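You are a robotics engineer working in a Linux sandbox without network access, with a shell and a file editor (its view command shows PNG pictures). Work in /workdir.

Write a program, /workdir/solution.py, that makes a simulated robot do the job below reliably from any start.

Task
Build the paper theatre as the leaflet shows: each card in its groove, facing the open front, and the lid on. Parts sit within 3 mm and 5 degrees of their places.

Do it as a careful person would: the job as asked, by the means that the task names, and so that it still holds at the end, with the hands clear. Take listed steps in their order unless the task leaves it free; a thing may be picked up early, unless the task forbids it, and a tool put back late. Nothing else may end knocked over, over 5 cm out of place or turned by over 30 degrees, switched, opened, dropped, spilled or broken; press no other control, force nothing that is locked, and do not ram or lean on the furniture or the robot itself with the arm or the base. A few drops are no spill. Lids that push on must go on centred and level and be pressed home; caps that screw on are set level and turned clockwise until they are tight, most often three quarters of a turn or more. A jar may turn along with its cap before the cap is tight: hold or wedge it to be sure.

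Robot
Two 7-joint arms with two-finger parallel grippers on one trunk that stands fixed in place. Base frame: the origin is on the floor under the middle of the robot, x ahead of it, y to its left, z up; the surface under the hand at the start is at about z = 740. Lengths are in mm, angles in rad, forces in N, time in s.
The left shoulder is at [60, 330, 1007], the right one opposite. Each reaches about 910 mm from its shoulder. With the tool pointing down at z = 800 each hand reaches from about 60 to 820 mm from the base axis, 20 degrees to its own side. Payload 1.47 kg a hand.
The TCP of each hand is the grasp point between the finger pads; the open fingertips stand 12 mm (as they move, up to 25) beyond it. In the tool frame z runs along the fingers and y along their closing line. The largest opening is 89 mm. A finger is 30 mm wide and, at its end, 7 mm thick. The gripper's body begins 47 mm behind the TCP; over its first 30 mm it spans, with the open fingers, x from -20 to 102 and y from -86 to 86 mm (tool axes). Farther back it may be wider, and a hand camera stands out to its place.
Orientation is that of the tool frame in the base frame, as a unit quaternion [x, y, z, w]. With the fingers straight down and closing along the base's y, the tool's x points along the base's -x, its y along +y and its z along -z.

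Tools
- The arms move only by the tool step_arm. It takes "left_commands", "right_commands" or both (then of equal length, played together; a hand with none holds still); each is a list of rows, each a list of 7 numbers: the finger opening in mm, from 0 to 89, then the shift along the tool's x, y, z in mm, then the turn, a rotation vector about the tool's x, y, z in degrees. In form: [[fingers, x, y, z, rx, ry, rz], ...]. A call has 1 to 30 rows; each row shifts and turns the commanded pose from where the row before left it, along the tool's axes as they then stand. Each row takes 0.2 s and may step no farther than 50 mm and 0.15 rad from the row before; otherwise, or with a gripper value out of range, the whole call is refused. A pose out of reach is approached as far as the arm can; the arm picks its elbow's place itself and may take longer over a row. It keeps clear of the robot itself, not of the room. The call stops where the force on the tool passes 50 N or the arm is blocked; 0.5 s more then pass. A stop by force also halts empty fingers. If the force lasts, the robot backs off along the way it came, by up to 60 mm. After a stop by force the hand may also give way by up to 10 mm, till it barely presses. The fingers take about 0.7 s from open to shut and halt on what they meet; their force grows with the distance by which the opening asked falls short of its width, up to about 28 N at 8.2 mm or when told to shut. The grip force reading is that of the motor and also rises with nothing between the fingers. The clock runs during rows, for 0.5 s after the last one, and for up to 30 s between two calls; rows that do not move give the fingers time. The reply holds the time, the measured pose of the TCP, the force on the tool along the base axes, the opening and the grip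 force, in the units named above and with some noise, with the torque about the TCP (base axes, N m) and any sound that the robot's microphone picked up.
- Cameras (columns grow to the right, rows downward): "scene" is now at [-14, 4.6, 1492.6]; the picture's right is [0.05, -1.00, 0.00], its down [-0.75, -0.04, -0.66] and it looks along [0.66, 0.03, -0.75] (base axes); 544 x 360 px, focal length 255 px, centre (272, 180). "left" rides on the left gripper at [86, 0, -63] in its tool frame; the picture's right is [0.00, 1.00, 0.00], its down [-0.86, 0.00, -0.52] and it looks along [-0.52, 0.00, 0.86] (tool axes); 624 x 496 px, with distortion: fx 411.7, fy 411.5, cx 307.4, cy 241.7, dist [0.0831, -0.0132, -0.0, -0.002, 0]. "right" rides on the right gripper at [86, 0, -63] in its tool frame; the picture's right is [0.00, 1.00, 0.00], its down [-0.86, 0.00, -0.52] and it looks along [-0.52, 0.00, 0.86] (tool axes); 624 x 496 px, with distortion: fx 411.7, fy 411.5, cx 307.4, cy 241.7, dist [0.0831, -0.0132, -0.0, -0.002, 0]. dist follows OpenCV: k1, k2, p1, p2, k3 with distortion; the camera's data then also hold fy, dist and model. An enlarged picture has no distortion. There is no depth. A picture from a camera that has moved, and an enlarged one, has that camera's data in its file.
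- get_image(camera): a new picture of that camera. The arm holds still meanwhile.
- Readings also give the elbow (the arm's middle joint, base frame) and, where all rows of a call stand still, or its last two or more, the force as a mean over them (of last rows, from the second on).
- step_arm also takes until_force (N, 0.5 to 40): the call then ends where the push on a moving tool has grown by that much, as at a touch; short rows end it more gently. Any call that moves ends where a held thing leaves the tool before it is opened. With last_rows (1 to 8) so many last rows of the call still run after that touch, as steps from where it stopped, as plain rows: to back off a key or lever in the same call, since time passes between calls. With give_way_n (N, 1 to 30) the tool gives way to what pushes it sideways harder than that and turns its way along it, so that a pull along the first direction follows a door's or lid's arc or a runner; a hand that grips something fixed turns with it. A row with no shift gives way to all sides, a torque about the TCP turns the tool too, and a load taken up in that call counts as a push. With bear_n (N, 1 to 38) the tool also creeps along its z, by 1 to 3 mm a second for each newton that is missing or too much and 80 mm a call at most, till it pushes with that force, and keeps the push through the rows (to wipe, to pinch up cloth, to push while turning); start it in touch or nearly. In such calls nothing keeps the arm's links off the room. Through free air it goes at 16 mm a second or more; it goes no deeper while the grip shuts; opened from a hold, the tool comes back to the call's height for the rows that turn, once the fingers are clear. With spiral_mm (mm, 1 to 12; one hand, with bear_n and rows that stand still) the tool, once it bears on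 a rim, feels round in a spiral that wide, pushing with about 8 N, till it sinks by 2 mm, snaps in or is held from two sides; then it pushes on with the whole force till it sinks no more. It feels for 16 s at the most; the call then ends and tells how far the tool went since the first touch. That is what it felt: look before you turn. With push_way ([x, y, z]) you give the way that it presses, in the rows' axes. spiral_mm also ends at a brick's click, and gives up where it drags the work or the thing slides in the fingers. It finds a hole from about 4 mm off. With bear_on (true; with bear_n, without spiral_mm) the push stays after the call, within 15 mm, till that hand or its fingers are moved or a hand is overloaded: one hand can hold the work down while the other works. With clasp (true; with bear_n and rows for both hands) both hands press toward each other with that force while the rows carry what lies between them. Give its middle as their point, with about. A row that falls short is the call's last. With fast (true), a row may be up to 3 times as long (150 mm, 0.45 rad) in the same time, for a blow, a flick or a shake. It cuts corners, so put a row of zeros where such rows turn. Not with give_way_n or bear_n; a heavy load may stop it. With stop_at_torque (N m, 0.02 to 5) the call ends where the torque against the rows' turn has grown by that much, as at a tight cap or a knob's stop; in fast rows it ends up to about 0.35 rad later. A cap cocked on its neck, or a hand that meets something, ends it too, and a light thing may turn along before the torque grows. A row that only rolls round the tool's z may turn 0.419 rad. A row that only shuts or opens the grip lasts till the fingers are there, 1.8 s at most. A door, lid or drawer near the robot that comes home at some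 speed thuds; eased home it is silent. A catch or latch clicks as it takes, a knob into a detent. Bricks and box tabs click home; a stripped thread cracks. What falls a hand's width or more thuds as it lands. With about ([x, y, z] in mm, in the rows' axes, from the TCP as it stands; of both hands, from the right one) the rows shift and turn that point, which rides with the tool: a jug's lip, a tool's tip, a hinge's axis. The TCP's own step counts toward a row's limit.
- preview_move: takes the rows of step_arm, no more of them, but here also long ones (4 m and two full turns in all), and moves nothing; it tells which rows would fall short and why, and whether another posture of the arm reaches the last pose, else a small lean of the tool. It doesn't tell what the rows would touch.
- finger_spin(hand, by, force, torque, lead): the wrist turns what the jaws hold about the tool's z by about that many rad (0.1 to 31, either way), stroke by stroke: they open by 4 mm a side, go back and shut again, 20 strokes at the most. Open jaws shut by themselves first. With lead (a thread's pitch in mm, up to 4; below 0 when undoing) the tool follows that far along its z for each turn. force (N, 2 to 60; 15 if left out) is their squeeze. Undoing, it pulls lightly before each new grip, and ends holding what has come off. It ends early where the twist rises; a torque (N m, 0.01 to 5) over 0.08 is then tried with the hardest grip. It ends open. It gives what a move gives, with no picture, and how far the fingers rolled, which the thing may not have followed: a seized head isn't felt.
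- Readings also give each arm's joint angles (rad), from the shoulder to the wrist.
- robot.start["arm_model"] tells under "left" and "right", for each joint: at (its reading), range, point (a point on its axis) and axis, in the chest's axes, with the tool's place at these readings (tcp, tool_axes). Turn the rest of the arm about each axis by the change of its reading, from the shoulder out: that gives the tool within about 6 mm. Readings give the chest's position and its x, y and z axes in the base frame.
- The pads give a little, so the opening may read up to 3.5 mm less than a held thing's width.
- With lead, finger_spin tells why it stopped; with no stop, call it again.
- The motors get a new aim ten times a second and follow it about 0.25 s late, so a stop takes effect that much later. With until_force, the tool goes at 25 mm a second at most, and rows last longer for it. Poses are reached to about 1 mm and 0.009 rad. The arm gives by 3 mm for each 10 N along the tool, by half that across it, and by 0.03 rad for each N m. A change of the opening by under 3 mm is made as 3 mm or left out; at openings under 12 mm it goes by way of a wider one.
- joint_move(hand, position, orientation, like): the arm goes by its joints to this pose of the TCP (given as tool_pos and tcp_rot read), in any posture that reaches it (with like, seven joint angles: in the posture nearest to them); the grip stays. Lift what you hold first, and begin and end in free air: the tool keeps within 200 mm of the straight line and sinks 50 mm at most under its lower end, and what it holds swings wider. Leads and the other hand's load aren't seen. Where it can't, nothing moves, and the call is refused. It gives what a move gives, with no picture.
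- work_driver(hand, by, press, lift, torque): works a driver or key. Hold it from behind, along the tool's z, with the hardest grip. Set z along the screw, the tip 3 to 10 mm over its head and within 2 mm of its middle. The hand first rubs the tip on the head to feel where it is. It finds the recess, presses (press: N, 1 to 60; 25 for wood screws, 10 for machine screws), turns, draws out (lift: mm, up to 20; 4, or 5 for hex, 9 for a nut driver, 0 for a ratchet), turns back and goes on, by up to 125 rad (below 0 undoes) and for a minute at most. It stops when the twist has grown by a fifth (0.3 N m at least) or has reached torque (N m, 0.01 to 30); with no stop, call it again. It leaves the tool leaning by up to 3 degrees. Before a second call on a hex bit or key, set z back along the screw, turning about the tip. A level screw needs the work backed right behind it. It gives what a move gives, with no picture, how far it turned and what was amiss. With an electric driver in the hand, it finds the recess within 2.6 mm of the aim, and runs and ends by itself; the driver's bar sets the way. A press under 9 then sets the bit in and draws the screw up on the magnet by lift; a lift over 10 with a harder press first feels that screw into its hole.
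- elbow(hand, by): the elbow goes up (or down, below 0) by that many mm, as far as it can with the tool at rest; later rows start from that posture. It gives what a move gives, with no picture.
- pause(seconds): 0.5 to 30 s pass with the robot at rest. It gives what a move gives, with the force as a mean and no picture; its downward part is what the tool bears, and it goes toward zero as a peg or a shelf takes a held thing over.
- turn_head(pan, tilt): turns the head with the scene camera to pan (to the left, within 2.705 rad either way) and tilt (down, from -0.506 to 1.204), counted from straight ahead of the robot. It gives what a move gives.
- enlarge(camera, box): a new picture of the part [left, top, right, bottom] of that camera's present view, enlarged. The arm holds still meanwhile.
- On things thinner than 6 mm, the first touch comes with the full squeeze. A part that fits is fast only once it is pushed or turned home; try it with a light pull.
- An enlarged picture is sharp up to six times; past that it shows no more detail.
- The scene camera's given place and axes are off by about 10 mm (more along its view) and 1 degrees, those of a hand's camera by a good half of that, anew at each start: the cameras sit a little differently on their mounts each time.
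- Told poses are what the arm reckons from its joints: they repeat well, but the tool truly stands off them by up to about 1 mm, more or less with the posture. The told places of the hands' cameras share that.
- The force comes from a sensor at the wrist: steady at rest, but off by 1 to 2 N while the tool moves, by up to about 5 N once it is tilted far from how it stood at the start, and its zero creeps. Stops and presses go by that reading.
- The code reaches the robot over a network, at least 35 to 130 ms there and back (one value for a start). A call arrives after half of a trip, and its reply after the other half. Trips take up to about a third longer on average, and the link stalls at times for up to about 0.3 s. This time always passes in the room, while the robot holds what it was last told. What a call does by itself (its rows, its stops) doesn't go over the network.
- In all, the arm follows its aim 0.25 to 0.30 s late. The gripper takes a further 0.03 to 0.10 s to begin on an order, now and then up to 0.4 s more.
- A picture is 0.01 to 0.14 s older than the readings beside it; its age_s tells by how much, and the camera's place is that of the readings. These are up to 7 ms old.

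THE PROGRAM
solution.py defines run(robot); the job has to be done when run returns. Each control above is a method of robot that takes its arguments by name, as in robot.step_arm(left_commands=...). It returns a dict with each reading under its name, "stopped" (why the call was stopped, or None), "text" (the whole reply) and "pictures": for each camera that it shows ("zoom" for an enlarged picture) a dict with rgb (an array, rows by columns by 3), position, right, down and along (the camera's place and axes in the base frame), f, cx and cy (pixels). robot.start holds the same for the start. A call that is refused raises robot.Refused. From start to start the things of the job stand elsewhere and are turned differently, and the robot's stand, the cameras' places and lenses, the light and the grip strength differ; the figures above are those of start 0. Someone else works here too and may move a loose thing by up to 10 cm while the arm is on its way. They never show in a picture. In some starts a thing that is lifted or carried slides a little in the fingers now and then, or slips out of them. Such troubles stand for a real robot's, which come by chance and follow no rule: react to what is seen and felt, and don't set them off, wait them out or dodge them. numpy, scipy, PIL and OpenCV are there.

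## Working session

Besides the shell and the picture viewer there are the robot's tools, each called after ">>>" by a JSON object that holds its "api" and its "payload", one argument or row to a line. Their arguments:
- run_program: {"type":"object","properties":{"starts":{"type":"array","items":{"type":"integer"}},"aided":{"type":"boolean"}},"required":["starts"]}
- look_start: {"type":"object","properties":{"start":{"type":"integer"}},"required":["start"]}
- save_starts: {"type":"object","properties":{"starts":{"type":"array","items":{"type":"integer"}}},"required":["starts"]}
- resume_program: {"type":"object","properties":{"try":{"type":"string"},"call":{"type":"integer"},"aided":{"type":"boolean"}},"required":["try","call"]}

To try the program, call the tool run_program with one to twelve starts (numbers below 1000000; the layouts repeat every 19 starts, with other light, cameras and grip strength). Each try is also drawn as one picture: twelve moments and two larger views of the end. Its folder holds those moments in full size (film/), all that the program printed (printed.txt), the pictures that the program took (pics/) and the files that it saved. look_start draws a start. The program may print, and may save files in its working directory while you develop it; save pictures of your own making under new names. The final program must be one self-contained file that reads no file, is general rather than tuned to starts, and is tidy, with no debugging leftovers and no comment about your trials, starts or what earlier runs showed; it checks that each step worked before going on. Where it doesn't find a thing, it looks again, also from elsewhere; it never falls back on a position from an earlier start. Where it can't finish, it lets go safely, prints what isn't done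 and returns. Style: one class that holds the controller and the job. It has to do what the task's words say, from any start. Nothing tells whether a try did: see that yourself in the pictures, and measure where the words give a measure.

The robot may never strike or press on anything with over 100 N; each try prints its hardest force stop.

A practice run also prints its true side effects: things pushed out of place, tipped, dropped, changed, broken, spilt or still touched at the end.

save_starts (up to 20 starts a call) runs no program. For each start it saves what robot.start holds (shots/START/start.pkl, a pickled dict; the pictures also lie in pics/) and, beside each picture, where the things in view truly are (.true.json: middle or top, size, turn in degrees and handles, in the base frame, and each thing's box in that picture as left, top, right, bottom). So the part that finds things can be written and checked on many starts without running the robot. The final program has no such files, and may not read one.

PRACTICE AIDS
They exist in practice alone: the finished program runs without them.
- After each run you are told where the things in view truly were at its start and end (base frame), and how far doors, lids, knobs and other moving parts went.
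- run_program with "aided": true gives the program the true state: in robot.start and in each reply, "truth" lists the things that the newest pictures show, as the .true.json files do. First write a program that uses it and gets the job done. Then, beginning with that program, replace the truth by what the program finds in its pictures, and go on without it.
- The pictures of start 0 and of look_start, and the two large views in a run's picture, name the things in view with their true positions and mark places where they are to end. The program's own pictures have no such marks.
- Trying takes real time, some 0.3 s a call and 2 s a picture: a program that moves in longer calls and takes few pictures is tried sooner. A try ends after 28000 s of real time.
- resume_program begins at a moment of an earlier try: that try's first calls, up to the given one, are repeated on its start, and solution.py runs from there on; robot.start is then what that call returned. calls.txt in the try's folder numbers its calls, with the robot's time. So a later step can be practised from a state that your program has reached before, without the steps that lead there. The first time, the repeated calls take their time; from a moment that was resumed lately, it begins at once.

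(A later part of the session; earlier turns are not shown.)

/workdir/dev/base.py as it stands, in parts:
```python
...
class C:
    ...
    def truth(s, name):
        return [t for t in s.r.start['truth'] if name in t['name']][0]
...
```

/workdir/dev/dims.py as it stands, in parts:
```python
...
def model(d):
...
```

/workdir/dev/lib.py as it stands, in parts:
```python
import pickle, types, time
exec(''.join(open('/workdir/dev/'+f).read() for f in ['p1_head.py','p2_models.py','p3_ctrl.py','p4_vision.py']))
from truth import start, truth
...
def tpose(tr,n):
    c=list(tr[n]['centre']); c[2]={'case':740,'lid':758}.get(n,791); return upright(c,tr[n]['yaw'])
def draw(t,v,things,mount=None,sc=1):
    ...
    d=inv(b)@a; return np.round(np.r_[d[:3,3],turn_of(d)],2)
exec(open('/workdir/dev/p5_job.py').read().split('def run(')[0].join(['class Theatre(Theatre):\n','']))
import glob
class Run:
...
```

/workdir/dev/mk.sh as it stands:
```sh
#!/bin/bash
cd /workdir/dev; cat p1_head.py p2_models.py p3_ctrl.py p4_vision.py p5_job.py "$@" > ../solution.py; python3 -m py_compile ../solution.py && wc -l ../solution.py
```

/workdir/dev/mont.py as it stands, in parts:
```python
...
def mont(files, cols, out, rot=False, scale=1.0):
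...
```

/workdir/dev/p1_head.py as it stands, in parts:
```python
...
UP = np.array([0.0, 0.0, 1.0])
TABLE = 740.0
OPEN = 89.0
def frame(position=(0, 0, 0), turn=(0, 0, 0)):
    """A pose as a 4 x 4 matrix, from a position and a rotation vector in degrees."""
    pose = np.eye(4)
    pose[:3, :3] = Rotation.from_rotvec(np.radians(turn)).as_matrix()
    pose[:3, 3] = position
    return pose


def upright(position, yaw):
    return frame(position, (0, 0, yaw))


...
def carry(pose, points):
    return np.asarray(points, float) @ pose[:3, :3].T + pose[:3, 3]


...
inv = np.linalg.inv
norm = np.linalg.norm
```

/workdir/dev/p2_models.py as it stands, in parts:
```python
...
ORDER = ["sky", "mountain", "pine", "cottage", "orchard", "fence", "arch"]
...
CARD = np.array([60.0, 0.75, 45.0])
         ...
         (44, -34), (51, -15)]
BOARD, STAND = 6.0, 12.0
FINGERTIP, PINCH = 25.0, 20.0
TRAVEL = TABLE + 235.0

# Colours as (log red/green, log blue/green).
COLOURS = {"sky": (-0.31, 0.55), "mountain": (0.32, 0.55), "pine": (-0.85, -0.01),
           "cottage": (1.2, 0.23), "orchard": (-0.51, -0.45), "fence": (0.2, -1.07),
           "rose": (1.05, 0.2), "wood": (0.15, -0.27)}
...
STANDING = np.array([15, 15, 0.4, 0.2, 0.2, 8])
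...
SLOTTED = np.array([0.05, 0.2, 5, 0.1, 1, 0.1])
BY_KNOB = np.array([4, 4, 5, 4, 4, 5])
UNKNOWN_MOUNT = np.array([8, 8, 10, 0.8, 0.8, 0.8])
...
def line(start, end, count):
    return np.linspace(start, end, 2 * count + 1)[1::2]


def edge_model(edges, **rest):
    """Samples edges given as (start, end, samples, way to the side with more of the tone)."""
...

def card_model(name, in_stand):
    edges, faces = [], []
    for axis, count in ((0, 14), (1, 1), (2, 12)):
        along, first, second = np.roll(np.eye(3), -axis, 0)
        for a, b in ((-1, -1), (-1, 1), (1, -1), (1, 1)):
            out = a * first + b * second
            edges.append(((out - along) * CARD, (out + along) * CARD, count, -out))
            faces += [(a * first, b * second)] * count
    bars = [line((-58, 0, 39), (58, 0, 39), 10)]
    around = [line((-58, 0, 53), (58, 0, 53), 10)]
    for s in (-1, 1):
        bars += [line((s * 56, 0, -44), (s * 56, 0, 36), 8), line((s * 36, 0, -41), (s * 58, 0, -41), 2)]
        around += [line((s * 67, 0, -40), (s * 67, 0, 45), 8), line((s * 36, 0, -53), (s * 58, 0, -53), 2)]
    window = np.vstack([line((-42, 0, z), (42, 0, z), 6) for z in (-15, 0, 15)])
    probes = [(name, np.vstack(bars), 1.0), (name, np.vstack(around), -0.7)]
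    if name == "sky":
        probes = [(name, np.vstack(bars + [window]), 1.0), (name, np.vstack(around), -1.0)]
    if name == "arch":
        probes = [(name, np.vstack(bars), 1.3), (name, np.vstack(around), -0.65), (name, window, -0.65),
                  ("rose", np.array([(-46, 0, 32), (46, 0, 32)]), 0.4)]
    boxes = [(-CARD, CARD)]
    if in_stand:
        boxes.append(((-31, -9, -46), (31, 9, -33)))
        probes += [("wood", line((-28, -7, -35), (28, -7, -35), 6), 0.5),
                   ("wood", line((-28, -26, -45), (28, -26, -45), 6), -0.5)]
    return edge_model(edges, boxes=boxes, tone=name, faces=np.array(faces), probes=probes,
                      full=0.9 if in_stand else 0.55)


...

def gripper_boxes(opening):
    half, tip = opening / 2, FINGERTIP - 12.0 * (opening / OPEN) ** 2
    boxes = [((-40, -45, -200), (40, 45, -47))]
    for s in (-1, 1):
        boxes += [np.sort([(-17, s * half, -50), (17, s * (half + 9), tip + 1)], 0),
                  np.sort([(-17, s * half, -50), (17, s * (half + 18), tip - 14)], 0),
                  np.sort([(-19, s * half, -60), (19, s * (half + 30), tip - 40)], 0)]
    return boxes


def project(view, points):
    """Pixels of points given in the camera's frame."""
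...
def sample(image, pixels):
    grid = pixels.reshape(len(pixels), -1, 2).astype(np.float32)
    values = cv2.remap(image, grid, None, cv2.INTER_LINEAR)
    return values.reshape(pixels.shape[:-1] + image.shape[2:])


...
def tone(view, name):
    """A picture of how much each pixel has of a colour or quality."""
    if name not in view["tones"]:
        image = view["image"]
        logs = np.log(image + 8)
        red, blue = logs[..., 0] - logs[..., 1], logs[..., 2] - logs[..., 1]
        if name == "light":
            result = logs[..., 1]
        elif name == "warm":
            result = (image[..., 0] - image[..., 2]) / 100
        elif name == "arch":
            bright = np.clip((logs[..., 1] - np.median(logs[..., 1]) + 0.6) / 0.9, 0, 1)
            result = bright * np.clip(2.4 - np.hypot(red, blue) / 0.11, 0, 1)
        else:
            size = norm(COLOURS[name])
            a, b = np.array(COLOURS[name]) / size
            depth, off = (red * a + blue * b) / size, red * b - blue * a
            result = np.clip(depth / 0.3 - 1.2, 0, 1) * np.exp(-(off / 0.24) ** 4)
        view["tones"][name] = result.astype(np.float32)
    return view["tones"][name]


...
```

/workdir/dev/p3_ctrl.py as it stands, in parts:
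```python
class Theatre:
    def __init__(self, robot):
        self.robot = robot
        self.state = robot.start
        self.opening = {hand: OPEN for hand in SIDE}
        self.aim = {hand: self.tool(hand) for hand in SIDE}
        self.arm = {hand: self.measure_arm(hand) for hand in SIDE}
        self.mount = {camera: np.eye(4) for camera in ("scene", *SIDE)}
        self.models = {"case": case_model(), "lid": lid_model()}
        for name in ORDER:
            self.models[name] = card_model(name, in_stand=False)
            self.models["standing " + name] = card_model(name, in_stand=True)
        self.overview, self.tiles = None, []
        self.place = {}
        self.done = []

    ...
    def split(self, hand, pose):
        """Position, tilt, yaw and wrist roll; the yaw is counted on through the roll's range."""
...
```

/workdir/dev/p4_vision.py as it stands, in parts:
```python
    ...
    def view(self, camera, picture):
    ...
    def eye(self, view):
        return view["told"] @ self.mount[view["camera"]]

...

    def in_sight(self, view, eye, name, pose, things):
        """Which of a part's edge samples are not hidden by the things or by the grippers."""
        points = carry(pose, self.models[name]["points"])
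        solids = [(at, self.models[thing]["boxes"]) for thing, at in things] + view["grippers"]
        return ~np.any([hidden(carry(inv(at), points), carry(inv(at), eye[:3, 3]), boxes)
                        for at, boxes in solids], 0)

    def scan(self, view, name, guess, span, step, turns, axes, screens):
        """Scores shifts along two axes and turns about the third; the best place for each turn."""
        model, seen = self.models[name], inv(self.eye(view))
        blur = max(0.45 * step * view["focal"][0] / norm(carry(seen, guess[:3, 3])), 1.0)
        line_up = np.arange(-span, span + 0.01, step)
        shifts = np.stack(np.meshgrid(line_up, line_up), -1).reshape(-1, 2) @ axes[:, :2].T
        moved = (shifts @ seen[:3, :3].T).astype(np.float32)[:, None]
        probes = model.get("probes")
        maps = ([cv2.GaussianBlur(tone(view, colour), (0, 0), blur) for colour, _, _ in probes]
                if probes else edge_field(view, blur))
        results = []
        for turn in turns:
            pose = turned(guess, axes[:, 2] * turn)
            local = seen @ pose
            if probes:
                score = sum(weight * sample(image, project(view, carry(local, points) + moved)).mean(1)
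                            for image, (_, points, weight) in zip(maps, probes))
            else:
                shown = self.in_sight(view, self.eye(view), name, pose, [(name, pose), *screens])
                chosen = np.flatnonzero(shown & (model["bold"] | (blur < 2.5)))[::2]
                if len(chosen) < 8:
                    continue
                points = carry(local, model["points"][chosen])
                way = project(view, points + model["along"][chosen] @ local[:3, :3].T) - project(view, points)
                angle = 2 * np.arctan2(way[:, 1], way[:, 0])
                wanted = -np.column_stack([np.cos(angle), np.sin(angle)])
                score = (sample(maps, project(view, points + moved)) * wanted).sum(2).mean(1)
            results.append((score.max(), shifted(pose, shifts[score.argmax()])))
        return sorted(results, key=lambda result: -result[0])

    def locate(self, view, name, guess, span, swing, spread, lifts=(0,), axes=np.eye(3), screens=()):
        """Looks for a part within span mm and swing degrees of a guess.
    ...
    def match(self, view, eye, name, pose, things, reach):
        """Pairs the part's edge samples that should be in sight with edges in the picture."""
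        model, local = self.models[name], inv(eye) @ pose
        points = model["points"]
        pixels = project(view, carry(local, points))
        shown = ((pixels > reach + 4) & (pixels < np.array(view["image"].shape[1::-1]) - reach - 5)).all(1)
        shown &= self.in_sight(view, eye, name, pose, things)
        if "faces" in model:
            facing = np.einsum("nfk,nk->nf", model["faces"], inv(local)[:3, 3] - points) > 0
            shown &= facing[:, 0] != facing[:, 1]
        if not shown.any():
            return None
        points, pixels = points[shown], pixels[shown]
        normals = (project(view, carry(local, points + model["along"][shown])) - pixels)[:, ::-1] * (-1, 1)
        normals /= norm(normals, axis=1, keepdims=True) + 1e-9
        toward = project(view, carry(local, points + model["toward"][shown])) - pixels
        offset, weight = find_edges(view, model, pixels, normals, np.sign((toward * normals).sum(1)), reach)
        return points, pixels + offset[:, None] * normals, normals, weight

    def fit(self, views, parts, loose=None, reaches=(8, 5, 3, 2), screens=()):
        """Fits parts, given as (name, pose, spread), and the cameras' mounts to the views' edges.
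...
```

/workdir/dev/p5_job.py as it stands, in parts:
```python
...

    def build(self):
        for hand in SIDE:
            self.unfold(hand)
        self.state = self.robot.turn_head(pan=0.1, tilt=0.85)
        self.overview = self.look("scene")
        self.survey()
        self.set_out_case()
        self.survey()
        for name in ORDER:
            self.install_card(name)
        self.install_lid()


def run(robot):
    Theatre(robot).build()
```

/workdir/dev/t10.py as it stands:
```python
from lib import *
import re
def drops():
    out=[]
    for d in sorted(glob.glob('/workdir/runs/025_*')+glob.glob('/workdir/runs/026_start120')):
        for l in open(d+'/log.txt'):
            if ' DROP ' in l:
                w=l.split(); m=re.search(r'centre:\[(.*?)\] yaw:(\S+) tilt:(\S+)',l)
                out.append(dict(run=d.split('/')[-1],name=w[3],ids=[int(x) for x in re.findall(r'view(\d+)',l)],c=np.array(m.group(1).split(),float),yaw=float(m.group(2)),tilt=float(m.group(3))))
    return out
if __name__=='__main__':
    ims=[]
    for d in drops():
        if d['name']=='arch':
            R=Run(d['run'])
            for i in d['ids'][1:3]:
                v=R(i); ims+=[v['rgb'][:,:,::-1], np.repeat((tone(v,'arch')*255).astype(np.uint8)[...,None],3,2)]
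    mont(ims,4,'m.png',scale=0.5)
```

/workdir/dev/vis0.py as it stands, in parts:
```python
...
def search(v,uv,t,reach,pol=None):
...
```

View /workdir/dev/m.png

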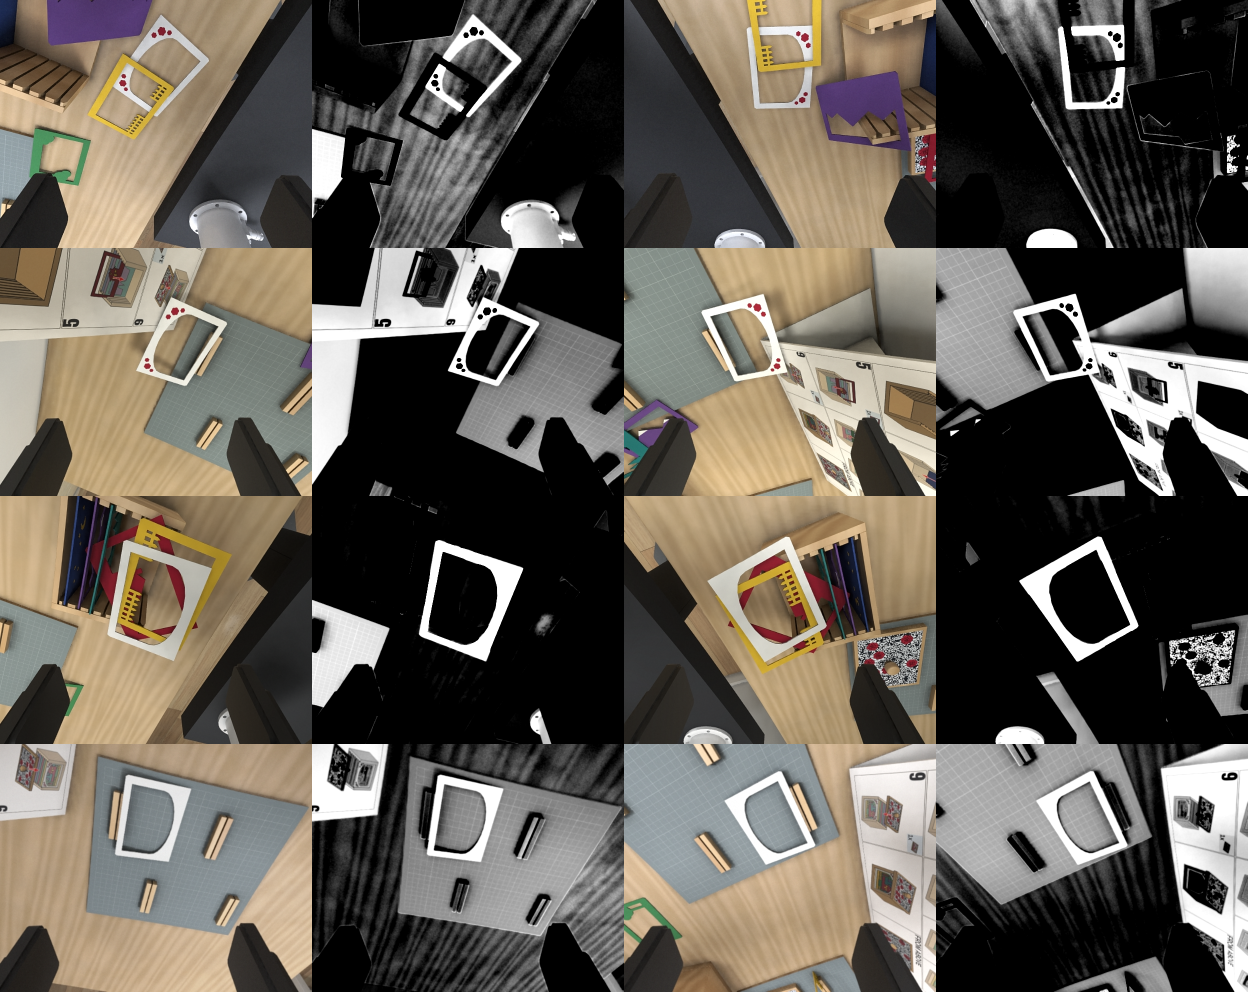

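```bash
cd /workdir/dev; cat > t11.py <<'EOF'
from t10 import *
# colours of arch, board and wood in the hand's view of the standing arch
for d in sorted(glob.glob('/workdir/runs/026_*'))[1:]:
    name=d.split('/')[-1]; R=Run(name)
    for l in open(d+'/log.txt'):
        m=re.search(r'locate view(\d+):left standing arch -> \[\S+ <(.*?)>',l)
        if m: i=int(m.group(1)); p=np.array(m.group(2).split(),float)
    v=R(i); P=frame(p[:3],p[3:]); L=np.log(v['image']+8); f=np.dstack([L[...,0]-L[...,1],L[...,2]-L[...,1],L[...,1]])
    at=lambda pts: np.median(sample(f,project(v,carry(inv(R.t.eye(v))@P,pts))),0)
    w=np.median(f[tone(v,'wood')>0.5],0)
    print(name[-3:],w.round(2),(at(np.vstack([line((-55,0,-30),(-55,0,10),5),line((55,0,-30),(55,0,10),5)]))-w).round(2),(at(line((-20,-60,-45),(20,-50,-45),9))-w).round(2))
for d in drops():
    if d['name']=='arch':
        R=Run(d['run']); v=R(d['ids'][1]); L=np.log(v['image']+8); f=np.dstack([L[...,0]-L[...,1],L[...,2]-L[...,1],L[...,1]])
        c=project(v,carry(inv(R.t.eye(v)),d['c'])).astype(int); s=np.s_[c[1]-70:c[1]+70,c[0]-70:c[0]+70]; m=tone(v,'arch')[s]>0.97
        w=np.median(f[tone(v,'wood')>0.5],0); print(w.round(2),(np.median(f[s][m],0)-w).round(2))
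EOF
python3 t11.py
```

```text
121 [ 0.13 -0.22  5.25] [-0.13  0.2   0.02] [-0.21  0.23 -0.15]
122 [ 0.13 -0.21  5.15] [-0.13  0.21  0.1 ] [-0.22  0.23 -0.22]
123 [ 0.15 -0.25  4.97] [-0.13  0.21  0.09] [-0.21  0.24 -0.17]
124 [ 0.14 -0.21  5.08] [-0.13  0.2  -0.01] [-0.22  0.24 -0.22]
125 [ 0.13 -0.23  5.37] [-0.12  0.19  0.03] [-0.2   0.23 -0.2 ]
126 [ 0.02 -0.21  4.2 ] [-0.17  0.27  0.78] [-0.27  0.31  0.57]
127 [ 0.15 -0.26  4.91] [-0.13  0.19  0.1 ] [-0.21  0.23 -0.18]
128 [ 0.12 -0.27  4.95] [-0.13  0.2   0.13] [-0.21  0.24 -0.13]
129 [ 0.11 -0.22  5.16] [-0.13  0.2   0.1 ] [-0.21  0.23 -0.17]
130 [ 0.19 -0.27  5.08] [-0.13  0.2   0.09] [-0.2   0.22 -0.19]
131 [ 0.13 -0.24  5.14] [-0.13  0.21  0.09] [-0.21  0.24 -0.1 ]
[ 0.12 -0.19  5.05] [-0.13  0.2   0.32]
[ 0.14 -0.28  5.07] [-0.13  0.22  0.4 ]
[ 0.14 -0.25  4.96] [-0.14  0.21  0.32]
[ 0.14 -0.19  5.11] [-0.14  0.19  0.37]
```

```bash
cd /workdir/dev; cp -r ../dev /tmp/dev_v1 2>/dev/null; python3 - <<'EOF'
s=open('p2_models.py').read()
s=s.replace('''BOARD, STAND = 6.0, 12.0
FINGERTIP, PINCH = 25.0, 20.0
TRAVEL = TABLE + 235.0
''','''BOARD_X, BOARD_Y, BOARD, STAND = 140.0, 150.0, 6.0, 12.0
STANDS = {"big set": {"mountain": (70, -42), "pine": (-70, 39), "orchard": (-70, -116), "arch": (70, 116)},
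          "small set": {"sky": (70, 114), "cottage": (75, 19), "fence": (-65, 64)}}
FINGERTIP, PINCH = 25.0, 20.0
TRAVEL = TABLE + 235.0

# What tells a card's top and front: a colour, places (x, z) that have it, places that lack it.
MARKS = {"sky": ("fence", [(26, 20), (29, 15), (-38, 22), (-24, 14), (45, 26)], [(-26, -20), (38, -22)]),
         "mountain": ("mountain", [(-22, 1), (-18, 4), (-14, 7)], [(22, 4), (17, 6), (-30, 22), (25, 22)]),
         "pine": ("pine", [(-13, -14), (-13, -8), (45, -14), (45, -5)], [(13, -14), (-45, -12), (13, 26)]),
         "cottage": ("cottage", [(10, 1), (20, -7), (23, -11)], [(-10, 1), (-20, -6), (-23, -14), (0, 28)]),
         "orchard": ("orchard", [(-42, 3), (-34, 23), (-48, 17)], [(42, 3), (34, 20), (46, 17)]),
         "fence": ("fence", [(-20, -28), (-14, -28)], [(20, -28), (14, -28), (20, 28), (-14, 28)]),
         "arch": ("rose", [(-46, 31), (46, 31), (-36, 36), (36, 36)], [(-46, -31), (46, -31)])}
''')
s=s.replace('''def card_model(name, in_stand):
    edges, faces = [], []
    for axis, count in ((0, 14), (1, 1), (2, 12)):
        along, first, second = np.roll(np.eye(3), -axis, 0)
        for a, b in ((-1, -1), (-1, 1), (1, -1), (1, 1)):
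            out = a * first + b * second
            edges.append(((out - along) * CARD, (out + along) * CARD, count, -out))
            faces += [(a * first, b * second)] * count
''','''def slab_model(half, middle, counts, outward, **rest):
    """A box that shows by its outline; outward is 1 where the tone lies outside it, else -1."""
    edges, faces = [], []
    for axis, count in enumerate(counts):
        along, first, second = np.roll(np.eye(3), -axis, 0)
        for a, b in ((-1, -1), (-1, 1), (1, -1), (1, 1)):
            out = a * first + b * second
            edges.append((middle + (out - along) * half, middle + (out + along) * half, count, out * outward))
            faces += [(a * first, b * second)] * count
    return edge_model(edges, faces=np.array(faces), **rest)


def rectangle(x, y, count):
    corners = [(-x, -y, 0), (x, -y, 0), (x, y, 0), (-x, y, 0)]
    return np.vstack([line(corners[i - 1], corners[i], count) for i in range(4)])


def board_model(stands):
    half = np.array([BOARD_X, BOARD_Y, BOARD / 2])
    middles = [np.array([x, y, BOARD + STAND / 2]) for x, y in stands.values()]
    boxes = [(UP * half - half, UP * half + half)] + [(m - (31, 9, STAND / 2), m + (31, 9, STAND / 2)) for m in middles]
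    probes = [("wood", rectangle(BOARD_X + 12, BOARD_Y + 12, 10), 1.0),
              ("wood", rectangle(BOARD_X - 12, BOARD_Y - 12, 10), -1.0),
              ("wood", np.vstack([line(m - (28, 5, 0), m + (28, -5, 0), 4) for m in middles]), 0.5)]
    return slab_model(half, UP * half, (24, 24, 1), 1, boxes=boxes, tone="wood", probes=probes, full=1.1)


def card_model(name, in_stand):
''')
s=s.replace('''    return edge_model(edges, boxes=boxes, tone=name, faces=np.array(faces), probes=probes,
                      full=0.9 if in_stand else 0.55)''','''    return slab_model(CARD, 0, (14, 1, 12), -1, boxes=boxes, tone=name, probes=probes,
                      full=0.9 if in_stand else 0.55)''')
s=s.replace('''        else:
            size = norm(COLOURS[name])''','''        elif name == "white":
            wooden = (tone(view, "wood") > 0.5) & (image[..., 1] > 70)
            off = [value - (np.median(value[wooden]) if wooden.any() else usual)
                   for value, usual in ((red, 0.14), (blue, -0.23), (logs[..., 1], 5.0))]
            result = np.clip(2.5 - np.hypot((off[0] + 0.125) / 0.022, (off[1] - 0.2) / 0.04), 0, 1) * (off[2] > -0.6)
        else:
            size = norm(COLOURS[name])''')
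s=s.replace('''def gripper_boxes(opening):
    half, tip = opening / 2, FINGERTIP - 12.0 * (opening / OPEN) ** 2
''','''def fingertip(opening):
    """How far the fingertips stand beyond the tool's point."""
    return FINGERTIP - 0.0021 * (opening - 15.0) ** 2


def gripper_boxes(opening):
    half, tip = opening / 2, fingertip(opening)
''')
open('p2_models.py','w').write(s)
s=open('p3_ctrl.py').read()
s=s.replace('''        self.overview, self.tiles = None, []''','''        for board, stands in STANDS.items():
            self.models[board] = board_model(stands)
        self.overview, self.tiles = None, []''')
open('p3_ctrl.py','w').write(s)
s=open('p5_job.py').read()
i=s.index('    def build(self):')
open('p7_main.py','w').write('\n'+s[i:]); open('p5_job.py','w').write(s[:i].rstrip()+'\n')
open('p6_recover.py','w').write('')
s=open('lib.py').read()
s=s.replace("exec(open('/workdir/dev/p5_job.py').read().split('def run(')[0].join(['class Theatre(Theatre):\\n','']))","exec('class Theatre(Theatre):\\n'+open('/workdir/dev/p5_job.py').read()+open('/workdir/dev/p6_recover.py').read()+'    def note(self,*a): pass\\n')")
open('lib.py','w').write(s)
EOF
sed -i 's/p5_job.py "/p5_job.py p6_recover.py p7_main.py "/' mk.sh
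cat > t12.py <<'EOF'
from t10 import *
import multiprocessing as mp
def job(name):
    R=Run(name); hs=''.join(l['hand'][0] for l in R.log); i=hs.index('rrrrssss')+5 if 'rrrrssss' in hs[12:20] else hs.index('llllssss',12)+5
    tiles=[(R(i+k),(640,y)) for k,y in enumerate((420,80,-260))]; t=R.t; tr=truth(int(name.split('start')[1])%19); out=name[-3:]
    for b,names in STANDS.items():
        t0=time.time()
        res=sorted([t.locate(v,b,upright((*z,TABLE),-90),200,45,STANDING) for v,z in tiles],key=lambda r:-r[0])
        P=res[0][1]; err=[carry(inv(P),tr[n]['centre'])[:2]-names[n] for n in names if n in tr]
        out+=f' | {[round(r[0],2) for r in res]} {np.round(np.mean(err,0),1)} {np.abs(err-np.mean(err,0)).max():.1f} {time.time()-t0:.1f}s'
    return out
if __name__=='__main__':
    with mp.Pool(6) as p: print('\n'.join(p.map(job,[d.split('/')[-1] for d in sorted(glob.glob('/workdir/runs/02[56]_*'))])))
EOF
nproc; OMP_NUM_THREADS=1 python3 t12.py 2>&1 | sed 's/np.float[0-9]*//g'
```

```text
2
multiprocessing.pool.RemoteTraceback: 
"""
Traceback (most recent call last):
  File "/workdir/dev/t12.py", line 4, in job
    R=Run(name); hs=''.join(l['hand'][0] for l in R.log); i=hs.index('rrrrssss')+5 if 'rrrrssss' in hs[12:20] else hs.index('llllssss',12)+5
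                                                                                                                   ~~~~~~~~^^^^^^^^^^^^^^^
ValueError: substring not found
"""

The above exception was the direct cause of the following exception:

Traceback (most recent call last):
  File "/workdir/dev/t12.py", line 13, in <module>
    with mp.Pool(6) as p: print('\n'.join(p.map(job,[d.split('/')[-1] for d in sorted(glob.glob('/workdir/runs/02[56]_*'))])))
                                          ~~~~~^^^^^^^^^^^^^^^^^^^^^^^^^^^^^^^^^^^^^^^^^^^^^^^^^^^^^^^^^^^^^^^^^^^^^^^^^^^^^
ValueError: substring not found
```

```bash
cd /workdir/dev; sed -i "s/i=hs.index('rrrrssss')+5.*/i=hs.index('ssss',12)+1/; s/Pool(6)/Pool(2)/" t12.py; OMP_NUM_THREADS=1 python3 t12.py 2>&1 | sed 's/np.float[0-9]*//g'
```

```text
110 | [(0.91), (0.91), (0.63)] [-0.6 -4.2] 0.7 0.9s | [(0.9), (0.78), (0.22)] [569.5 -91. ] 12.1 0.9s
111 | [(0.77), (0.68), (0.06)] [ 0.7 -1.5] 0.6 0.9s | [(0.94), (0.85), (0.07)] [567.6   0.7] 2.0 0.8s
112 | [(0.84), (0.68), (0.05)] [ 2.5 -4.1] 0.6 1.0s | [(0.96), (0.85), (0.06)] [564.3 -29.4] 5.3 0.9s
113 | [(0.93), (0.42), (0.06)] [ 1.  -3.7] 0.7 0.9s | [(0.95), (0.71), (0.21)] [590.6 -38. ] 22.7 0.9s
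114 | [(0.93), (0.55), (0.06)] [ 0.2 -3.7] 0.9 1.0s | [(0.89), (0.73), (0.23)] [571.7  18.5] 0.6 0.9s
115 | [(0.85), (0.29), (0.05)] [ 1.1 -4.1] 0.8 1.0s | [(0.94), (0.81), (0.2)] [ 576.5 -120. ] 9.9 0.9s
116 | [(0.91), (0.72), (0.55)] [ 3.8 -5.5] 0.5 0.9s | [(0.91), (0.84), (0.81)] [580.1 -91.8] 2.5 0.8s
117 | [(0.85), (0.41), (0.06)] [ 0.9 -3.7] 0.4 1.0s | [(0.97), (0.77), (0.05)] [554.1 -81.5] 7.0 0.9s
120 | [(0.94), (0.69), (0.06)] [ 1.8 -4.2] 0.8 1.0s | [(0.95), (0.86), (0.08)] [605.9 -24. ] 1.7 0.9s
121 | [(0.9), (0.57), (0.07)] [ 3.3 -4.3] 0.7 0.9s | [(0.93), (0.76), (0.07)] [604.2 -43. ] 16.7 0.9s
122 | [(0.96), (0.52), (0.06)] [ 0.7 -3.4] 0.8 1.0s | [(0.95), (0.72), (0.07)] [581.6 -37.4] 16.0 0.8s
123 | [(0.89), (0.56), (0.09)] [ 2.4 -3.3] 0.9 0.9s | [(0.88), (0.85), (0.24)] [ 537.3 -116.7] 18.3 0.8s
124 | [(0.89), (0.52), (0.05)] [ 3.6 -4.6] 0.8 1.1s | [(0.91), (0.65), (0.22)] [583.5 -53.1] 7.7 0.9s
125 | [(0.95), (0.57), (0.05)] [ 1.1 -3. ] 0.6 1.0s | [(0.95), (0.73), (0.2)] [544.7 -42.1] 8.8 0.8s
126 | [(0.97), (0.67), (0.07)] [ 0.2 -3.3] 0.9 1.0s | [(0.96), (0.8), (0.57)] [6.027e+02 4.000e-01] 5.9 0.8s
127 | [(0.83), (0.56), (0.06)] [ 2.  -2.7] 0.7 1.0s | [(0.82), (0.77), (0.21)] [601.5  -7.3] 9.7 0.9s
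128 | [(0.95), (0.9), (0.66)] [ 2.1 -5.6] 0.5 0.9s | [(0.9), (0.9), (0.84)] [577.3 -43.6] 10.0 0.8s
129 | [(0.9), (0.89), (0.56)] [-2.5 -3.1] 1.1 1.0s | [(0.89), (0.68), (0.13)] [566.6 -87.8] 12.4 0.8s
130 | [(0.78), (0.65), (0.06)] [ 0.9 -2.3] 0.4 0.9s | [(0.81), (0.8), (0.05)] [570.    1.6] 1.7 0.8s
131 | [(0.83), (0.51), (0.05)] [ 1.8 -4.7] 0.7 0.9s | [(0.89), (0.69), (0.04)] [565.  -26.5] 4.8 0.7s
```

```bash
cd /workdir/dev; python3 - <<'EOF'
s=open('p2_models.py').read()
s=s.replace('''              ("wood", rectangle(BOARD_X - 12, BOARD_Y - 12, 10), -1.0),
              ("wood", np.vstack([line(m - (28, 5, 0), m + (28, -5, 0), 4) for m in middles]), 0.5)]''','''              ("wood", rectangle(BOARD_X - 12, BOARD_Y - 12, 10), -1.0)]''').replace('probes=probes, full=1.1)','probes=probes, full=0.7)')
s+='''

def colour_distance(view, name):
    """Each pixel's distance from a card's colour, in radians; below zero inside that colour."""
    mask = (tone(view, "white" if name == "arch" else name) > 0.45).astype(np.uint8)
    mask = cv2.morphologyEx(mask, cv2.MORPH_OPEN, np.ones((3, 3)))
    outside, inside = (cv2.distanceTransform(part, cv2.DIST_L2, 5) for part in (1 - mask, mask))
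    return np.clip(outside - inside, -200, 200) / view["focal"][0]


def fit_outline(field, low, step, seeds):
    """Card poses whose outlines lie where a field on a grid is least, the best first."""
    random = np.random.default_rng(0)
    outline = rectangle(CARD[0], CARD[2], 9)[:, [0, 2, 1]].astype(np.float32)

    def cost(places, turns):
        cells = (places[..., None, :] + outline @ turns.swapaxes(-1, -2) - low) / step
        cells = np.clip(cells + 0.5, 0, np.array(field.shape) - 1).astype(int)
        return field[cells[..., 0], cells[..., 1], cells[..., 2]].mean(-1)

    turns = Rotation.random(4000, random_state=1).as_matrix()
    places = seeds[random.integers(len(seeds), size=4000)] - turns[:, :, 0] * random.uniform(-60, 60, (4000, 1))
    places -= turns[:, :, 2] * CARD[2]
    for reach, count in zip(np.geomspace(16, 1, 36), np.geomspace(600, 30, 36).astype(int)):
        chosen = np.argsort(cost(places, turns))[:count]
        noise = random.normal(size=(count, 24, 6)) * random.uniform(0, reach, (count, 24, 1))
        noise[:, 0] = 0
        swings = Rotation.from_rotvec(noise[..., 3:].reshape(-1, 3) / 50).as_matrix().reshape(count, 24, 3, 3)
        places, turns = places[chosen, None] + noise[..., :3], swings @ turns[chosen, None]
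        best = np.arange(count), cost(places, turns).argmin(1)
        places, turns = places[best], turns[best]
    poses = np.tile(np.eye(4), (len(places), 1, 1))
    poses[:, :3, :3], poses[:, :3, 3] = turns, places
    return poses[np.argsort(cost(places, turns))]
'''
open('p2_models.py','w').write(s)
EOF
cat > p6_recover.py <<'EOF'

    # ------------------------------------------------- finding a fallen card

    def things(self, fallen):
        """What stands on the table beside a fallen part, each with its pose."""
        things = [(name, pose) for name, pose in self.place.items() if name != fallen]
        for board, stands in STANDS.items():
            things += [(name, self.place[board] @ frame((x, y, BOARD + CARD[2])))
                       for name, (x, y) in stands.items() if name in self.waiting and name != fallen]
        return things

    def search_views(self, views, name, middle, span):
        """The pose of a card that lies in any way within span of a place, and how sure that is."""
        step, cap, things = span / 45.0, 20.0, self.things(name)
        low = np.array([*(middle[:2] - span), TABLE - 2 * step])
        grid = low + step * np.stack(np.mgrid[:91, :91, :int(230 / step)], -1)
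        gaps = []
        for view in views:
            local = carry(inv(self.eye(view)), grid)
            pixels = project(view, local)
            inside = ((pixels > 0) & (pixels < np.array(view["image"].shape[1::-1]) - 1)).all(-1)
            gaps.append(np.where(inside, sample(colour_distance(view, name), pixels) * local[..., 2], np.nan))
        gaps = np.array(gaps)
        near = (gaps < cap).sum(0) >= 2
        for view, gap in zip(views, gaps):
            gap[near] = np.where(self.unhidden(view, self.eye(view), grid[near], things) | (gap[near] < 0),
                                 gap[near], np.nan)
        worst = np.nan_to_num(gaps, nan=-cap).max(0)
        judged = np.isfinite(gaps).sum(0) >= 2
        field = np.where(judged, np.minimum(np.abs(worst), cap), cap / 2) * near + cap * ~near
        field[grid[..., 2] < TABLE - step / 2] = cap
        seeds = grid[judged & near & (np.abs(worst) < step / 2) & (field < cap)]
        best, tried = (0.0, None), []
        for pose in fit_outline(field, low, step, seeds) if len(seeds) > 20 else ():
            if len(tried) < 4 and all(norm(pose[:3, 3] - other[:3, 3]) > 8 for other in tried):
                tried.append(pose)
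                (pose,), (share,), _ = self.fit(views, [(name, pose, FALLEN)], reaches=(10, 7, 5, 3, 2), screens=things)
                best = max(best, (share, pose), key=lambda result: result[0])
        return best
EOF
python3 - <<'EOF'
s=open('/workdir/dev/p4_vision.py').read()
s=s.replace('''    def in_sight(self, view, eye, name, pose, things):
        """Which of a part's edge samples are not hidden by the things or by the grippers."""
        points = carry(pose, self.models[name]["points"])
''','''    def unhidden(self, view, eye, points, things):
        """Which points are not hidden by the things or by the grippers."""
''')
s=s.replace('shown = self.in_sight(view, self.eye(view), name, pose, [(name, pose), *screens])','shown = self.unhidden(view, self.eye(view), carry(pose, model["points"]), [(name, pose), *screens])')
s=s.replace('shown &= self.in_sight(view, eye, name, pose, things)','shown &= self.unhidden(view, eye, carry(pose, points), things)')
open('/workdir/dev/p4_vision.py','w').write(s)
s=open('/workdir/dev/p2_models.py').read()
s=s.replace('BY_KNOB =','FALLEN = np.array([6, 6, 6, 6, 6, 6])\nBY_KNOB =')
open('/workdir/dev/p2_models.py','w').write(s)
EOF
cat > t13.py <<'EOF'
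from t10 import *
import multiprocessing as mp, sys
def stock(R,d):
    t=R.t; tr=truth(int(d['run'].split('start')[1])%19); case=t.place['case']; t.place={'case':case}
    for b,names in STANDS.items():
        n=[n for n in names if n in tr][0]; t.place[b]=upright((*tr[n]['centre'][:2],TABLE),tr[n]['yaw'])@frame((-names[n][0],-names[n][1],0))
    if 'lid' in tr: t.place['lid']=tpose(tr,'lid')
    t.waiting=ORDER[ORDER.index(d['name']):]
def job(d):
    R=Run(d['run']); vs=[R(i) for i in d['ids'][:3]]; stock(R,d); t=R.t; t0=time.time()
    s,p=t.search_views(vs,d['name'],d['c']+(40,-30,0),220)
    if p is None: return f"{d['run'][-3:]} {d['name']} none",None
    tilt=np.degrees(np.arccos(abs(p[2,2])))
    return f"{d['run'][-3:]} {d['name']:8} {s:.2f} {np.round(p[:3,3]-d['c']).astype(int)} {tilt-min(d['tilt'],180-d['tilt']):.0f} {time.time()-t0:.0f}s",p
if __name__=='__main__':
    ds=[d for d in drops() if d['name']!='lid']
    with mp.Pool(2) as p: res=p.map(job,ds)
    pickle.dump([(d,r[1]) for d,r in zip(ds,res)],open('fallen.pkl','wb'))
    for i in range(0,len(res),3): print(' | '.join(f'{i+k:2} {r[0]:42}' for k,r in enumerate(res[i:i+3])))
EOF
OMP_NUM_THREADS=1 python3 t13.py
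```

```text
 0 110 sky      0.73 [0 0 0] -0 1s            |  1 110 pine     0.98 [0 0 0] 0 1s             |  2 110 cottage  0.91 [ 1  0 -1] -0 1s        
 3 110 fence    0.91 [0 0 1] 0 1s             |  4 111 mountain 0.96 [ 0 -1  0] -0 1s         |  5 111 pine     1.00 [ 0  0 -1] 0 1s         
 6 111 cottage  0.82 [-1 -1 -1] -0 1s         |  7 111 orchard  0.96 [ 1 -1  0] 0 1s          |  8 111 arch     0.83 [ 0 -2  0] -1 1s        
 9 112 sky      0.44 [-9 -8 26] 50 1s         | 10 112 mountain 0.97 [1 0 0] 0 1s             | 11 112 cottage  0.93 [ 1  0 -1] -0 1s        
12 112 orchard  0.95 [ 0  0 -1] -0 1s         | 13 112 fence    0.89 [1 1 0] -0 1s            | 14 113 sky      0.90 [ 0 -1 -1] 0 1s         
15 113 mountain 0.97 [-1  0  0] -1 1s         | 16 113 pine     0.99 [0 0 0] 0 1s             | 17 113 cottage  0.86 [-1 -1 -1] -0 1s        
18 113 orchard  1.00 [-1  0  0] -0 1s         | 19 113 arch     0.59 [  24 -104   30] -55 2s  | 20 114 cottage  0.84 [ 1  0 -1] -0 1s        
21 114 orchard  0.98 [0 0 0] -1 1s            | 22 114 arch     0.98 [0 0 0] -0 1s            | 23 115 sky      0.94 [1 0 0] -0 1s           
24 115 mountain 0.96 [ 1 -1  0] 0 1s          | 25 115 cottage  0.98 [1 0 0] 1 1s             | 26 115 orchard  0.97 [1 0 0] -1 1s           
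27 116 sky      0.89 [ -8  -1 -13] 87 1s      | 28 116 mountain 0.90 [0 1 0] -0 1s            | 29 116 cottage  0.83 [1 1 0] -1 1s           
30 116 orchard  0.99 [ 1  1 -1] -0 1s         | 31 116 fence    0.88 [1 0 1] 0 1s             | 32 116 arch     0.98 [0 1 1] 0 2s            
33 117 sky      0.94 [1 0 0] 0 1s             | 34 117 mountain 0.94 [0 0 0] -0 1s            | 35 117 pine     0.49 [-9 -8 -7] 88 1s        
36 117 fence    0.99 [ 0 -1  1] -0 1s         | 37 120 pine     0.96 [0 0 0] -1 1s           
```

```bash
cd /workdir/dev; cat > t14.py <<'EOF'
from t13 import *
F=pickle.load(open('fallen.pkl','rb')); ims=[]
for k in map(int,sys.argv[1:]):
    d,p=F[k]; R=Run(d['run']); vs=[R(i) for i in d['ids'][:3]]; stock(R,d)
    for v in vs:
        im=draw(R.t,v,[(d['name'],p)]); m=colour_distance(v,d['name'])<0
        cs,_=cv2.findContours(m.astype(np.uint8),cv2.RETR_LIST,cv2.CHAIN_APPROX_NONE); cv2.drawContours(im,cs,-1,(255,0,255),1); ims.append(im)
mont(ims,3,'m.png',scale=0.62)
EOF
python3 t14.py 9 19 27
```

```text
(no output)
```

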